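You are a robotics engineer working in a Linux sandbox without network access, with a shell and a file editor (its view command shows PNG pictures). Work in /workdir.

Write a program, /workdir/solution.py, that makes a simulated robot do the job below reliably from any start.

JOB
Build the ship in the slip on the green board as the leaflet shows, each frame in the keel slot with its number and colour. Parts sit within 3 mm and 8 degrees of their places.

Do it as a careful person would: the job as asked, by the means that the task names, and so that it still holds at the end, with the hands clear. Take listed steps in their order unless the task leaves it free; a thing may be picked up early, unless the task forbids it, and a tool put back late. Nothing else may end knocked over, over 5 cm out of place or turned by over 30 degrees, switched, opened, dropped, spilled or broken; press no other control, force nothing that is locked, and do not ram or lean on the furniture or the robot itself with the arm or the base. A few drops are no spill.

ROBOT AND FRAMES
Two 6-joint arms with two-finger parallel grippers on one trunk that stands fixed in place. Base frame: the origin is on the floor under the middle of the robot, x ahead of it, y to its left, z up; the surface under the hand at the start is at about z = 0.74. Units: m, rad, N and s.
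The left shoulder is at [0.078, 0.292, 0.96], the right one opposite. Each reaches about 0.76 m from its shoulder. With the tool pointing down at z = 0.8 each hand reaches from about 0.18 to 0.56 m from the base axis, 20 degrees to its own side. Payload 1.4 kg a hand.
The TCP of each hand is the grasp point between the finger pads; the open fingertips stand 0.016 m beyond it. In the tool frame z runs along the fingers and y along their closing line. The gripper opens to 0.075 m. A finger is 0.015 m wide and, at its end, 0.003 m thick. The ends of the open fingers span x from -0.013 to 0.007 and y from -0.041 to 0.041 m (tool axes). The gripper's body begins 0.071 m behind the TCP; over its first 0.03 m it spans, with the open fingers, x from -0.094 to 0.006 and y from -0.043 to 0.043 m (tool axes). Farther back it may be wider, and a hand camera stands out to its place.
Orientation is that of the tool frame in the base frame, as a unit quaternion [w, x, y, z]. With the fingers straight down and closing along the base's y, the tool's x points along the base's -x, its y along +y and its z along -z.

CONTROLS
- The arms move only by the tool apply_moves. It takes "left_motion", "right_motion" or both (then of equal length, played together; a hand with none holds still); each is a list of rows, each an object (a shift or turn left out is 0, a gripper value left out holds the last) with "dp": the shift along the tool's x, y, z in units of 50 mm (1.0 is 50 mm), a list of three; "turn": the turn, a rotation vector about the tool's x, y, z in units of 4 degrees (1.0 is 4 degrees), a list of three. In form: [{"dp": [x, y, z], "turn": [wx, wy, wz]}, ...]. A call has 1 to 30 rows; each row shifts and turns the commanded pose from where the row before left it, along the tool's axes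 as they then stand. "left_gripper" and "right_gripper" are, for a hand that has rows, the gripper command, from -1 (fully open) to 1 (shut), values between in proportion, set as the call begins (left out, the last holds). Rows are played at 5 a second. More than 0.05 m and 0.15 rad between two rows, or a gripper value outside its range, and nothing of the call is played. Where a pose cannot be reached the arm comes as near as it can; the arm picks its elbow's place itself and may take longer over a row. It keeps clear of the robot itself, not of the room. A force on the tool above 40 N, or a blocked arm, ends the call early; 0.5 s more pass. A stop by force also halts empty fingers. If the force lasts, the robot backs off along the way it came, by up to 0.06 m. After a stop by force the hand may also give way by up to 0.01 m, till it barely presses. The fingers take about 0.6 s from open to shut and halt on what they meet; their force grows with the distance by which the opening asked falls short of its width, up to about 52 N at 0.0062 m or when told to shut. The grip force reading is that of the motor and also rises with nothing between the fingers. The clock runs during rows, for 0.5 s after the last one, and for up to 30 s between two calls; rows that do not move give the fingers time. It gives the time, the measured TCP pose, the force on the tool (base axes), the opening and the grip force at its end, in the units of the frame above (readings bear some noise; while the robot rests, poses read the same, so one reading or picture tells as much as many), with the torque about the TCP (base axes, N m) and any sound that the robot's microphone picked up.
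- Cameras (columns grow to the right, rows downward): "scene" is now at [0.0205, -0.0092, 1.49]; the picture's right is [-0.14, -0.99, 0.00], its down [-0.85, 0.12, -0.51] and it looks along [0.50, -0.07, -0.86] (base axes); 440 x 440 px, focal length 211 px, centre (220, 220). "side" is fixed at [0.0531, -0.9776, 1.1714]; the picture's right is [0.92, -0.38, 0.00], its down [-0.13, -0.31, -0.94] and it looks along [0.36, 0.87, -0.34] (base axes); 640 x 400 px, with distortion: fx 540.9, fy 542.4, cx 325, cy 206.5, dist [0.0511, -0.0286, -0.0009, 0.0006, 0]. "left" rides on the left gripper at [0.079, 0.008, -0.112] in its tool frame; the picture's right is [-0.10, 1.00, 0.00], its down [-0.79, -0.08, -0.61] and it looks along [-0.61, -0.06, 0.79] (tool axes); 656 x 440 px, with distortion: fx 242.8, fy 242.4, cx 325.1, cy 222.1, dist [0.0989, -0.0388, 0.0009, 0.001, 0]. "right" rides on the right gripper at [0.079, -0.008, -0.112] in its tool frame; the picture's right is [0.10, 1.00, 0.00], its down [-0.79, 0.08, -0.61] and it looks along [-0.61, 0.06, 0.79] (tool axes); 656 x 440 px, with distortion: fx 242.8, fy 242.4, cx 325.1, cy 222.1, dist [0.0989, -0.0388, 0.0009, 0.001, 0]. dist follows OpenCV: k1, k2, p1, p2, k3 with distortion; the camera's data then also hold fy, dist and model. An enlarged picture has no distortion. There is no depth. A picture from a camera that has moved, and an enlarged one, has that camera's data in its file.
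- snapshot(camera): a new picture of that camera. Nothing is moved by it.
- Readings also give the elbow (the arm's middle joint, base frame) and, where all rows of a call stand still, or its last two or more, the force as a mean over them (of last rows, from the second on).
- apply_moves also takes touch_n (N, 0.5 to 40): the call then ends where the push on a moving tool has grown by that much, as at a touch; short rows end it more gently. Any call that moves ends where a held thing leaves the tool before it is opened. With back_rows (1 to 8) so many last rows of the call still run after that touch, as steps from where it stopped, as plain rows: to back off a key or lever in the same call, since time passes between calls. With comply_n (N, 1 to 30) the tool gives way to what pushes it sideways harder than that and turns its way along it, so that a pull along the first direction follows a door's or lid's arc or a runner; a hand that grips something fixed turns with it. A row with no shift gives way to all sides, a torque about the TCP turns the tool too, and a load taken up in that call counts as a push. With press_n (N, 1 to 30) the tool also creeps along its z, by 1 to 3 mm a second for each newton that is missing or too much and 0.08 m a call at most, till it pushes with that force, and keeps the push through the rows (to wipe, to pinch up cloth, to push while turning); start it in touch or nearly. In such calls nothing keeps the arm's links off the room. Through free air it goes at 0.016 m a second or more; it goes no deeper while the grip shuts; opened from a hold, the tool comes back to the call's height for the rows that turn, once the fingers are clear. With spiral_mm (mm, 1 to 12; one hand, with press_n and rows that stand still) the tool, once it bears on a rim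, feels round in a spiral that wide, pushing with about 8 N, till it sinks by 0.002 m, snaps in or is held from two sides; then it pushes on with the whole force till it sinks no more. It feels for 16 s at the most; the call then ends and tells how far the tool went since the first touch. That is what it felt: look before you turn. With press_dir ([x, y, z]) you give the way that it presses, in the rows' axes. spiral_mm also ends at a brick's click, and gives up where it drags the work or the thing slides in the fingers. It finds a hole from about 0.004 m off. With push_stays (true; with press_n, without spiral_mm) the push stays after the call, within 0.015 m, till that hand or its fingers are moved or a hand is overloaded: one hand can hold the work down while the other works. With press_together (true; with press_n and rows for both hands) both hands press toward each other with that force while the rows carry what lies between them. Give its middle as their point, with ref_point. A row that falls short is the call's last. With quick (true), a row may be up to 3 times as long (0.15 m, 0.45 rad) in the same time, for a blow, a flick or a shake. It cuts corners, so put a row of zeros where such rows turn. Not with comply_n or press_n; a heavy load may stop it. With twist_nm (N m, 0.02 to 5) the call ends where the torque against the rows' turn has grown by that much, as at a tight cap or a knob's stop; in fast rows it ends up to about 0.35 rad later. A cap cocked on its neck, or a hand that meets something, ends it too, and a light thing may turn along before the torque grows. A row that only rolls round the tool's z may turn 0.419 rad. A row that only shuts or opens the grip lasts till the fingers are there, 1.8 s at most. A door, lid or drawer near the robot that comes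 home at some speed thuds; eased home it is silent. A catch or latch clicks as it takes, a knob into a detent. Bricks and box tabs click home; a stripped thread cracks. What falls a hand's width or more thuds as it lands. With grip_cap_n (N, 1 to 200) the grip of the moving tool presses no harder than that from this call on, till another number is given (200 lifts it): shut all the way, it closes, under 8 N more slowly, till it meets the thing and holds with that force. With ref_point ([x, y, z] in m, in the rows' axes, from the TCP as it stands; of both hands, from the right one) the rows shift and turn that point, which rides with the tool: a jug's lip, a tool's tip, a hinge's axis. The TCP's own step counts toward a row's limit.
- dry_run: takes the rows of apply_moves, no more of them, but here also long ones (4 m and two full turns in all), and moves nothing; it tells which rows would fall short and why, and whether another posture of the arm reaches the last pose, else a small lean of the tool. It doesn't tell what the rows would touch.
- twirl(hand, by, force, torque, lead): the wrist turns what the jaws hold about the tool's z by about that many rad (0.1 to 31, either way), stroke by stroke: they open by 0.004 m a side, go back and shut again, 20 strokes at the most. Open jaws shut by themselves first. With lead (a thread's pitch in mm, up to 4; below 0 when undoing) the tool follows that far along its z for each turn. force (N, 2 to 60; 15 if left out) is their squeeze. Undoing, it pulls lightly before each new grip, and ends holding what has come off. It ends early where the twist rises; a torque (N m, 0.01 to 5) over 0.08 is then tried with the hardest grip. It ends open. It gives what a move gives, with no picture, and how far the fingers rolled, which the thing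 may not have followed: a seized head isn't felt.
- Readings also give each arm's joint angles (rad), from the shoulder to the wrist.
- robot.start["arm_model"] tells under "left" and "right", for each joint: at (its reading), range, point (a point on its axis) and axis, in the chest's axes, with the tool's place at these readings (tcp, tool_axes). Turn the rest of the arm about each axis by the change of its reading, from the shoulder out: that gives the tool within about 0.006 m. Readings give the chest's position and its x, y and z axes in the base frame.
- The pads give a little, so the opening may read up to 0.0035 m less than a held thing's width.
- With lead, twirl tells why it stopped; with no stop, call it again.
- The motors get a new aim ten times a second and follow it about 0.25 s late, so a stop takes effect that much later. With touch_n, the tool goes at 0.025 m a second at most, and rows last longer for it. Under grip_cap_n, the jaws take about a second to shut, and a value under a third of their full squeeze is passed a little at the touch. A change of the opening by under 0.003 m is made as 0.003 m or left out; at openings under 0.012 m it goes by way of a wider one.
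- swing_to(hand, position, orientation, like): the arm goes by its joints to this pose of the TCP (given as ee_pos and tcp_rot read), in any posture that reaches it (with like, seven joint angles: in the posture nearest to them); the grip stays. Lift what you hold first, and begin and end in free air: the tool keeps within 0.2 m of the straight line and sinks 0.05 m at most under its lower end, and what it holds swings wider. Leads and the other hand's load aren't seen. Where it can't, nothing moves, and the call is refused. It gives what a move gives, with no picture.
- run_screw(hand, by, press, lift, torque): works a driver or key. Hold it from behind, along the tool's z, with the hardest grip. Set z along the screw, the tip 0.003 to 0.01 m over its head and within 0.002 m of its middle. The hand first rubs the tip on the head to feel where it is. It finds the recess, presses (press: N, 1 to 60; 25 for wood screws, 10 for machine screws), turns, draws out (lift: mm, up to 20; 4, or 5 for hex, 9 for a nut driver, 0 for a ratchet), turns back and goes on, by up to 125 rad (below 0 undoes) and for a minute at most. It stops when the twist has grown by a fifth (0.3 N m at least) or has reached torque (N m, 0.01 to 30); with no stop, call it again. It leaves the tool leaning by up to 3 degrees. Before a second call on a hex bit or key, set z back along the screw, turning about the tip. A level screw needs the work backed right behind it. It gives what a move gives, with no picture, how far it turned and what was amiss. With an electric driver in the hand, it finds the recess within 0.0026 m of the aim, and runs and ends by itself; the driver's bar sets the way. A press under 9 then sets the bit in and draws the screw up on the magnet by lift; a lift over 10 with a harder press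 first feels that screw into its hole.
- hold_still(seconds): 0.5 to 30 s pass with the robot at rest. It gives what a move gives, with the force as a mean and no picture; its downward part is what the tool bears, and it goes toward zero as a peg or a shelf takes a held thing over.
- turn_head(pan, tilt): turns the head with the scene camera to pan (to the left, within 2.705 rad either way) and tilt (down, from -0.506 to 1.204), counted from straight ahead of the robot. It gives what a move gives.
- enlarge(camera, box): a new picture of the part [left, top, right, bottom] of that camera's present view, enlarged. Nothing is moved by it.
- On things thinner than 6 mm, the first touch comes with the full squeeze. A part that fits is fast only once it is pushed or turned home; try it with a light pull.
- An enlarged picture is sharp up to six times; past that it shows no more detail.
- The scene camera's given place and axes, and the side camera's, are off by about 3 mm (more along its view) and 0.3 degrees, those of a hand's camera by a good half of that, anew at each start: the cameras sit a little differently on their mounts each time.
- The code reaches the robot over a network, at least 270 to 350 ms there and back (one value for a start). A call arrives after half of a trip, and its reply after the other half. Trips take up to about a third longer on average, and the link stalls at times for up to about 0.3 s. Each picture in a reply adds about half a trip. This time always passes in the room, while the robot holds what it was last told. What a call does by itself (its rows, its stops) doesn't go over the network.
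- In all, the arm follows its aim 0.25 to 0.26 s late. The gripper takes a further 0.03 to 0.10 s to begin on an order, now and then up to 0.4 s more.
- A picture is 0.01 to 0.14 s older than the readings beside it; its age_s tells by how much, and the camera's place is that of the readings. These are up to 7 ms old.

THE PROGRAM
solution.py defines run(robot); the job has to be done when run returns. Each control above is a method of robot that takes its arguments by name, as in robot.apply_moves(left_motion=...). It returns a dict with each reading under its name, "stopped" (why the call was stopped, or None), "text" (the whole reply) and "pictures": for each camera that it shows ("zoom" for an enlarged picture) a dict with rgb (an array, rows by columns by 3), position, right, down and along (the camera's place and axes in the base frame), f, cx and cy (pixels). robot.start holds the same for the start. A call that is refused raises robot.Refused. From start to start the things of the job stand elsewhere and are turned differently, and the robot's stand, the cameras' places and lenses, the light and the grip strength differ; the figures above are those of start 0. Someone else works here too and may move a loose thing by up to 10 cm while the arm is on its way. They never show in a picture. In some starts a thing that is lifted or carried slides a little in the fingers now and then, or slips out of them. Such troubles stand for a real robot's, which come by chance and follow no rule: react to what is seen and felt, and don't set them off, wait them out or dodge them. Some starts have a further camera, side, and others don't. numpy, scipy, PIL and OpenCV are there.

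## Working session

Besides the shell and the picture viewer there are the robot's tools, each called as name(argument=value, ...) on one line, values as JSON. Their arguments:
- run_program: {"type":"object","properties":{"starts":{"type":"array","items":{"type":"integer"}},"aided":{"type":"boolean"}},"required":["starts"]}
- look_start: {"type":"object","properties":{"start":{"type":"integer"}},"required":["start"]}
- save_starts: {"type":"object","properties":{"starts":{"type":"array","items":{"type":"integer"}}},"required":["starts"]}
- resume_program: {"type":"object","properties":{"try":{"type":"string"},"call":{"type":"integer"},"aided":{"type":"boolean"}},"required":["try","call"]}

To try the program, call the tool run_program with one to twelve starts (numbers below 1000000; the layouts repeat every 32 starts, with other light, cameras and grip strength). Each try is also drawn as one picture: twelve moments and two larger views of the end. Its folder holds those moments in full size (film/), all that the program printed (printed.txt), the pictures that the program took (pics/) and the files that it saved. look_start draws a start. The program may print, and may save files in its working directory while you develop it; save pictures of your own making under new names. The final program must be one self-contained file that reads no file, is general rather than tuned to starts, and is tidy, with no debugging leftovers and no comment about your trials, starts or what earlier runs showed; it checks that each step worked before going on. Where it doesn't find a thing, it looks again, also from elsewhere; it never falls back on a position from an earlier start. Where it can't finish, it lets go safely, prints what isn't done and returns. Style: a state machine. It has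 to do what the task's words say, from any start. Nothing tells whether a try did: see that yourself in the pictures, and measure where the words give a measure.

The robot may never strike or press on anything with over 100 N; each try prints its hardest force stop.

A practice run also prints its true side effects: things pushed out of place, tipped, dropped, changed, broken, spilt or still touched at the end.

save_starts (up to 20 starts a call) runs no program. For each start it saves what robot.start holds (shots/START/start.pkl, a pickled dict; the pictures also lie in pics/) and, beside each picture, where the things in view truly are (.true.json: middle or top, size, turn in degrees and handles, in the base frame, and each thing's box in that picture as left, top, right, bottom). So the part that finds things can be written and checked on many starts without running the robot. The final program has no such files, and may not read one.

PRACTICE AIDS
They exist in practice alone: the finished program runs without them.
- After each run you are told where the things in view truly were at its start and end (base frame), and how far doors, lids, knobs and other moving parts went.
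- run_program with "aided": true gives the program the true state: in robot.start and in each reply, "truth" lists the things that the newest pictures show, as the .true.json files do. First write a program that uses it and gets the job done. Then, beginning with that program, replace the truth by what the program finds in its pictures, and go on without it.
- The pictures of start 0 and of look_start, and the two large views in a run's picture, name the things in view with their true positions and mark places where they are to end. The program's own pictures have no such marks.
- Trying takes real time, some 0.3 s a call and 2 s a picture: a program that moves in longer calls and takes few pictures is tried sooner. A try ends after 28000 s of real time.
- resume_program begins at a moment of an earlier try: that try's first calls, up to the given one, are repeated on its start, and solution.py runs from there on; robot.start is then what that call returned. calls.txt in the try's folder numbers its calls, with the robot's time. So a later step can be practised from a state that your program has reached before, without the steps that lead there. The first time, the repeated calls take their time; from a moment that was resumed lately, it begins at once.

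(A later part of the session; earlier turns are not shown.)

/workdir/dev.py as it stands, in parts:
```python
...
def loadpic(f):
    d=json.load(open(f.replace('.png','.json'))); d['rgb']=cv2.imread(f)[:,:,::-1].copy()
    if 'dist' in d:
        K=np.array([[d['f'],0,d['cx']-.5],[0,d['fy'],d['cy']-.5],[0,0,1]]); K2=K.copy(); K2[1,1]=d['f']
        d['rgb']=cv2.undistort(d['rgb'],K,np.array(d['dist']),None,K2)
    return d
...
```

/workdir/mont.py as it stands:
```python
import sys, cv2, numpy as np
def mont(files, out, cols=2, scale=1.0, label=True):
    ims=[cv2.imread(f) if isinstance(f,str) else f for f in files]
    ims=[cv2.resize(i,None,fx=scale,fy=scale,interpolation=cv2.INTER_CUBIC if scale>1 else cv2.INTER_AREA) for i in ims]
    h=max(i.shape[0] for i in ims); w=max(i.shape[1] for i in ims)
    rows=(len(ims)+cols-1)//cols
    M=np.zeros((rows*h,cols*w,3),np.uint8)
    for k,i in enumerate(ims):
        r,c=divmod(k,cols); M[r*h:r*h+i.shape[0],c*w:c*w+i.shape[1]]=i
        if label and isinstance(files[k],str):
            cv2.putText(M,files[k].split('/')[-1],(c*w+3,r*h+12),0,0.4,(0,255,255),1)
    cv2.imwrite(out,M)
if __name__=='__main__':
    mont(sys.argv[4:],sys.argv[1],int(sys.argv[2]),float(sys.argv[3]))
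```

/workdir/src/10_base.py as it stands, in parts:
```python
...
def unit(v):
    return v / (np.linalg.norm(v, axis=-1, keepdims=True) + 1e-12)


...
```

View /workdir/v/a.png

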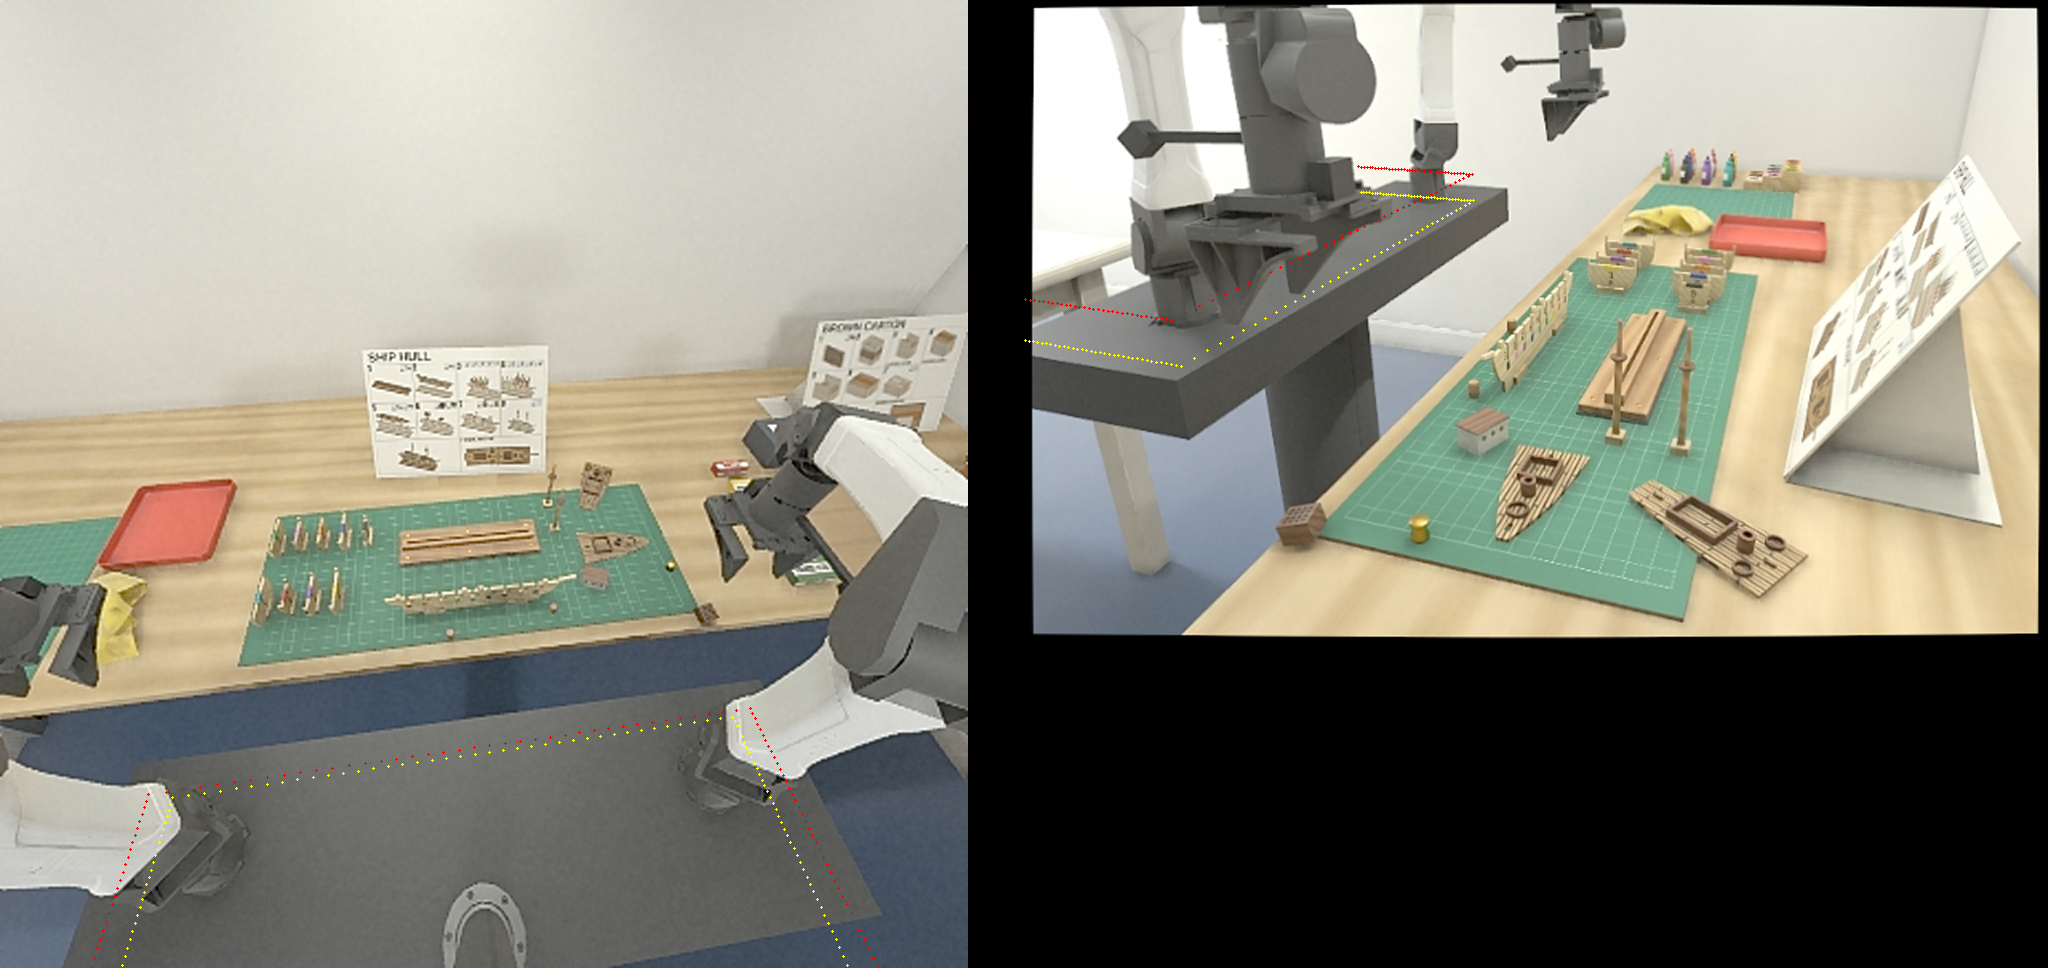

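```bash
cd /workdir; python3 - <<'EOF'
from dev import *
np.set_printoptions(precision=3)
P=[loadpic('runs/007_start1/pics/000_%s.png'%n) for n in ('scene','side')]
def ray(p,u,v): return np.array(p['position']),unit(np.array(p['along'])+(u-p['cx'])/p['f']*np.array(p['right'])+(v-p['cy'])/p['f']*np.array(p['down']))
def tri(a,b):
    (o1,d1),(o2,d2)=ray(P[0],a[0]/2.2,a[1]/2.2),ray(P[1],(b[0]-968)/1.6,b[1]/1.6); t=np.linalg.lstsq(np.c_[d1,-d2],o2-o1,rcond=None)[0]; return o1+t[0]*d1,o2+t[1]*d2
for n,a,b in [('shelf R',(759,680),(1183,381)),('shelf L',(132,764),(1507,188)),('leaf TR',(549,346),(2020,244)),('leaf TL',(362,350),(1968,156)),('leaf BR',(545,471),(1787,477))]: print(n,tri(a,b))
ims=[]
for k in range(16):
    d=pickle.load(open(f'shots/{k}/start.pkl','rb')); ims.append(d['pictures']['scene']['rgb'][60:340,:,::-1].copy())
mont(ims,'v/a.png',4,1.1)
EOF
```

```text
shelf R (array([ 0.16 , -0.432,  0.862]), array([ 0.205, -0.399,  0.849]))
shelf L (array([0.173, 0.472, 0.811]), array([0.258, 0.506, 0.852]))
leaf TR (array([ 0.886, -0.268,  0.99 ]), array([ 0.899, -0.267,  1.011]))
leaf TL (array([0.942, 0.173, 0.978]), array([0.959, 0.173, 1.008]))
leaf BR (array([ 0.73 , -0.254,  0.726]), array([ 0.768, -0.24 ,  0.756]))
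```

View /workdir/v/a.png

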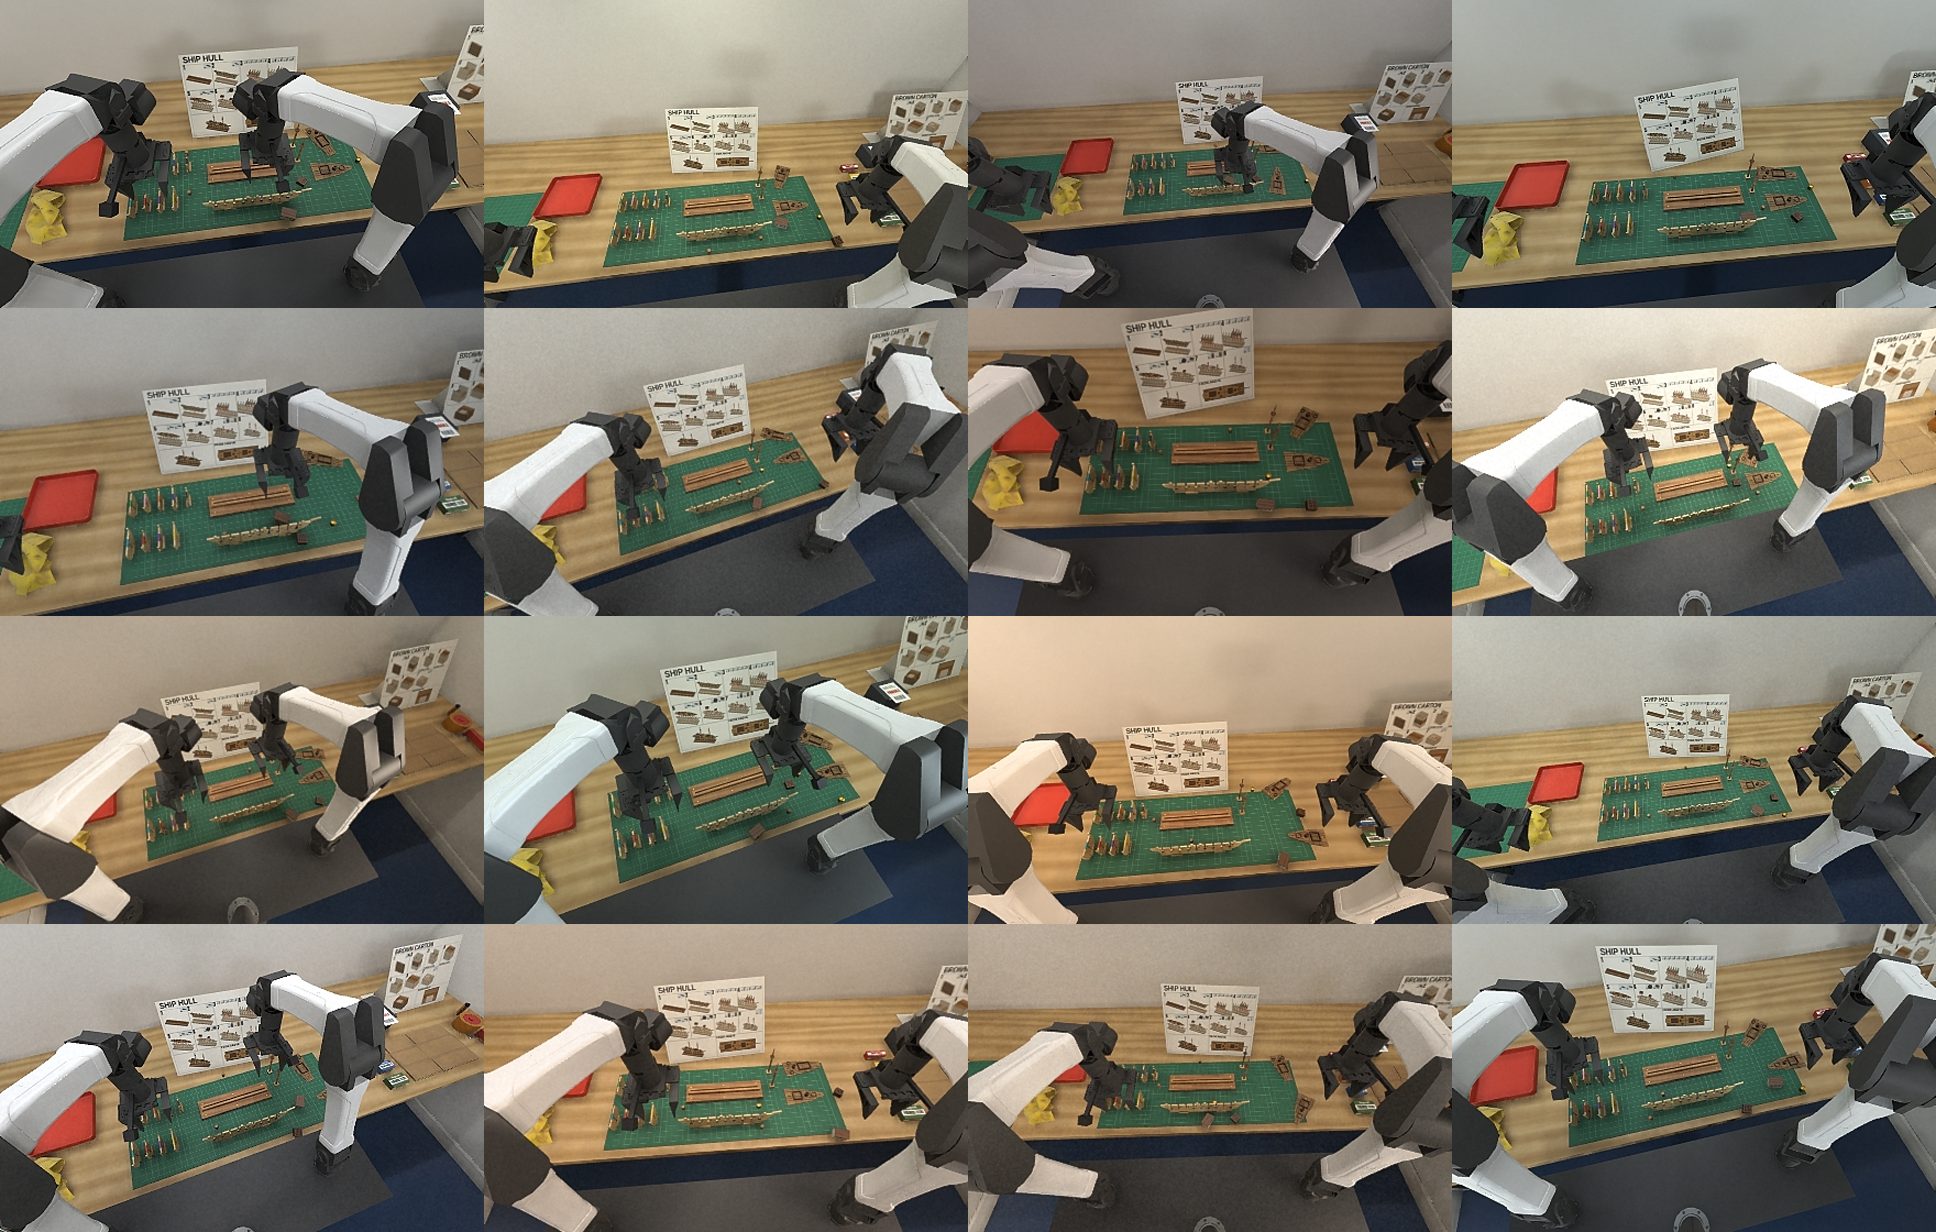

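```bash
cd /workdir; python3 - <<'EOF'
from dev import *
np.set_printoptions(precision=3)
P=[loadpic('runs/007_start1/pics/000_%s.png'%n) for n in ('scene','side')]
def ray(p,u,v): return np.array(p['position']),unit(np.array(p['along'])+(u-p['cx'])/p['f']*np.array(p['right'])+(v-p['cy'])/p['f']*np.array(p['down']))
def tri(a,b):
    (o1,d1),(o2,d2)=ray(P[0],a[0]/2.2,a[1]/2.2),ray(P[1],(b[0]-1024)/1.6,b[1]/1.6); t=np.linalg.lstsq(np.c_[d1,-d2],o2-o1,rcond=None)[0]; return o1+t[0]*d1,o2+t[1]*d2
for n,a,b in [('shelf R',(759,680),(1183,381)),('shelf Rb',(759,680),(1188,438)),('shelf L',(132,764),(1507,188)),('leaf TR',(549,346),(2020,244)),('leaf TL',(362,350),(1968,156)),('leaf BR',(545,471),(1787,477))]: print(n,tri(a,b))
for k in range(16):
    T={t['name']:t for t in json.load(open(f'shots/{k}/pics/000_scene.true.json'))['things']}
    O=np.array(T['plywood keel']['centre'][:2])+(.14,.01); d=pickle.load(open(f'shots/{k}/start.pkl','rb'))
    print(k,O,d['pictures']['scene']['position'],[(n.split()[-1][:4] if 'deck' not in n.split()[-1:] else n[:3],*np.rint((np.array(t['centre'][:2])-O)*1e3).astype(int).tolist(),t['tilt']) for n,t in T.items() if 'frame' not in n and 'keel' not in n])
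EOF
```

```text
shelf R (array([ 0.16 , -0.433,  0.859]), array([ 0.167, -0.428,  0.857]))
shelf Rb (array([ 0.169, -0.462,  0.816]), array([ 0.183, -0.451,  0.811]))
shelf L (array([0.163, 0.439, 0.859]), array([0.165, 0.439, 0.86 ]))
leaf TR (array([ 0.862, -0.26 ,  1.005]), array([ 0.863, -0.26 ,  1.006]))
leaf TL (array([0.894, 0.163, 1.006]), array([0.895, 0.163, 1.006]))
leaf BR (array([ 0.712, -0.247,  0.746]), array([ 0.717, -0.246,  0.749]))
0 [ 0.47  -0.086] [ 0.021 -0.009  1.49 ] [('aft', 100, -313, 0), ('for', -40, -312, 0), ('deck', -195, -106, 0), ('grat', -79, -185, 0), ('caps', -18, -418, 0), ('cask', -70, 216, 0)]
1 [ 0.52  -0.036] [ 0.031 -0.009  1.504] [('aft', 128, -315, 3), ('for', -40, -312, 0), ('deck', -119, -240, 0), ('grat', -213, -431, 14), ('caps', -110, -406, 0), ('cask', -170, -145, 0)]
2 [ 0.52  -0.086] [ 0.022 -0.006  1.491] [('aft', 92, -302, 0), ('for', -98, -283, 0), ('deck', -91, -52, 0), ('grat', -91, -180, 0), ('caps', -122, -415, 0), ('cask', 111, -66, 0)]
3 [ 0.52  -0.086] [ 0.03  -0.007  1.501] [('aft', 91, -314, 0), ('for', -40, -312, 0), ('deck', -104, -144, 0), ('grat', -114, -320, 0), ('caps', 6, -419, 0), ('cask', -66, -210, 0)]
4 [ 0.47  -0.136] [ 0.025 -0.014  1.496] [('aft', 135, -320, 4), ('for', -80, -448, 3), ('deck', -93, -82, 0), ('grat', -174, -126, 0), ('caps', -139, -246, 0), ('cask', 105, -73, 0)]
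5 [ 0.47  -0.136] [ 0.017 -0.022  1.489] [('aft', 126, -346, 4), ('for', -17, -336, 0), ('deck', -186, -103, 0), ('grat', -193, -405, 0), ('caps', -42, -190, 0), ('cask', 108, 205, 0)]
6 [ 0.47  -0.036] [ 0.014 -0.002  1.484] [('aft', 121, -328, 4), ('for', -40, -312, 0), ('deck', -199, -145, 0), ('grat', -203, -289, 0), ('caps', -98, -170, 0), ('cask', 90, -57, 0)]
7 [ 0.37  -0.086] [ 0.015 -0.015  1.486] [('aft', 99, -309, 0), ('for', -40, -312, 0), ('deck', -203, -385, 0), ('grat', -37, -186, 0), ('caps', 48, -182, 0), ('cask', -55, 204, 0)]
8 [ 0.42  -0.136] [ 0.016 -0.019  1.488] [('aft', 72, -388, 0), ('for', -58, -341, 0), ('deck', -203, -162, 0), ('grat', -180, -306, 0), ('caps', -188, -441, 0), ('cask', 138, 261, 0)]
9 [ 0.42  -0.186] [ 0.016 -0.022  1.488] [('aft', 87, -406, 0), ('for', -72, -375, 0), ('deck', -202, -17, 0), ('grat', -75, -205, 0), ('caps', -193, -349, 0), ('cask', -170, -154, 0)]
10 [0.47  0.014] [ 0.029 -0.006  1.499] [('aft', 143, -388, 4), ('for', -114, -426, 4), ('deck', -203, -299, 0), ('grat', -10, -435, 13), ('caps', 134, -261, 0), ('cask', -98, 25, 0)]
11 [ 0.52  -0.086] [ 0.022 -0.011  1.492] [('aft', 97, -351, 0), ('for', -40, -312, 0), ('deck', -183, -264, 0), ('grat', -130, -367, 0), ('caps', -219, -382, 0), ('cask', 117, 16, 0)]
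12 [ 0.42  -0.136] [ 0.016 -0.022  1.489] [('aft', 59, -335, 0), ('for', -105, -398, 0), ('deck', -104, -238, 0), ('grat', -213, -174, 12), ('caps', 8, -442, 0), ('cask', 139, 8, 0)]
13 [ 0.52  -0.036] [ 0.022 -0.005  1.492] [('aft', 105, -339, 0), ('for', -40, -312, 0), ('deck', -214, -391, 11), ('grat', -41, -444, 9), ('caps', -76, -125, 0), ('cask', -165, -123, 0)]
14 [0.52  0.014] [ 0.019 -0.002  1.488] [('aft', 78, -384, 0), ('for', -149, -420, 0), ('deck', -192, -19, 0), ('grat', -184, -132, 0), ('caps', -108, -51, 0), ('cask', -15, 194, 0)]
15 [ 0.47  -0.086] [ 0.012 -0.014  1.483] [('aft', 111, -332, 0), ('for', -62, -404, 0), ('deck', -141, -323, 0), ('grat', -214, -188, 12), ('caps', -187, -415, 0), ('cask', -90, 91, 0)]
```

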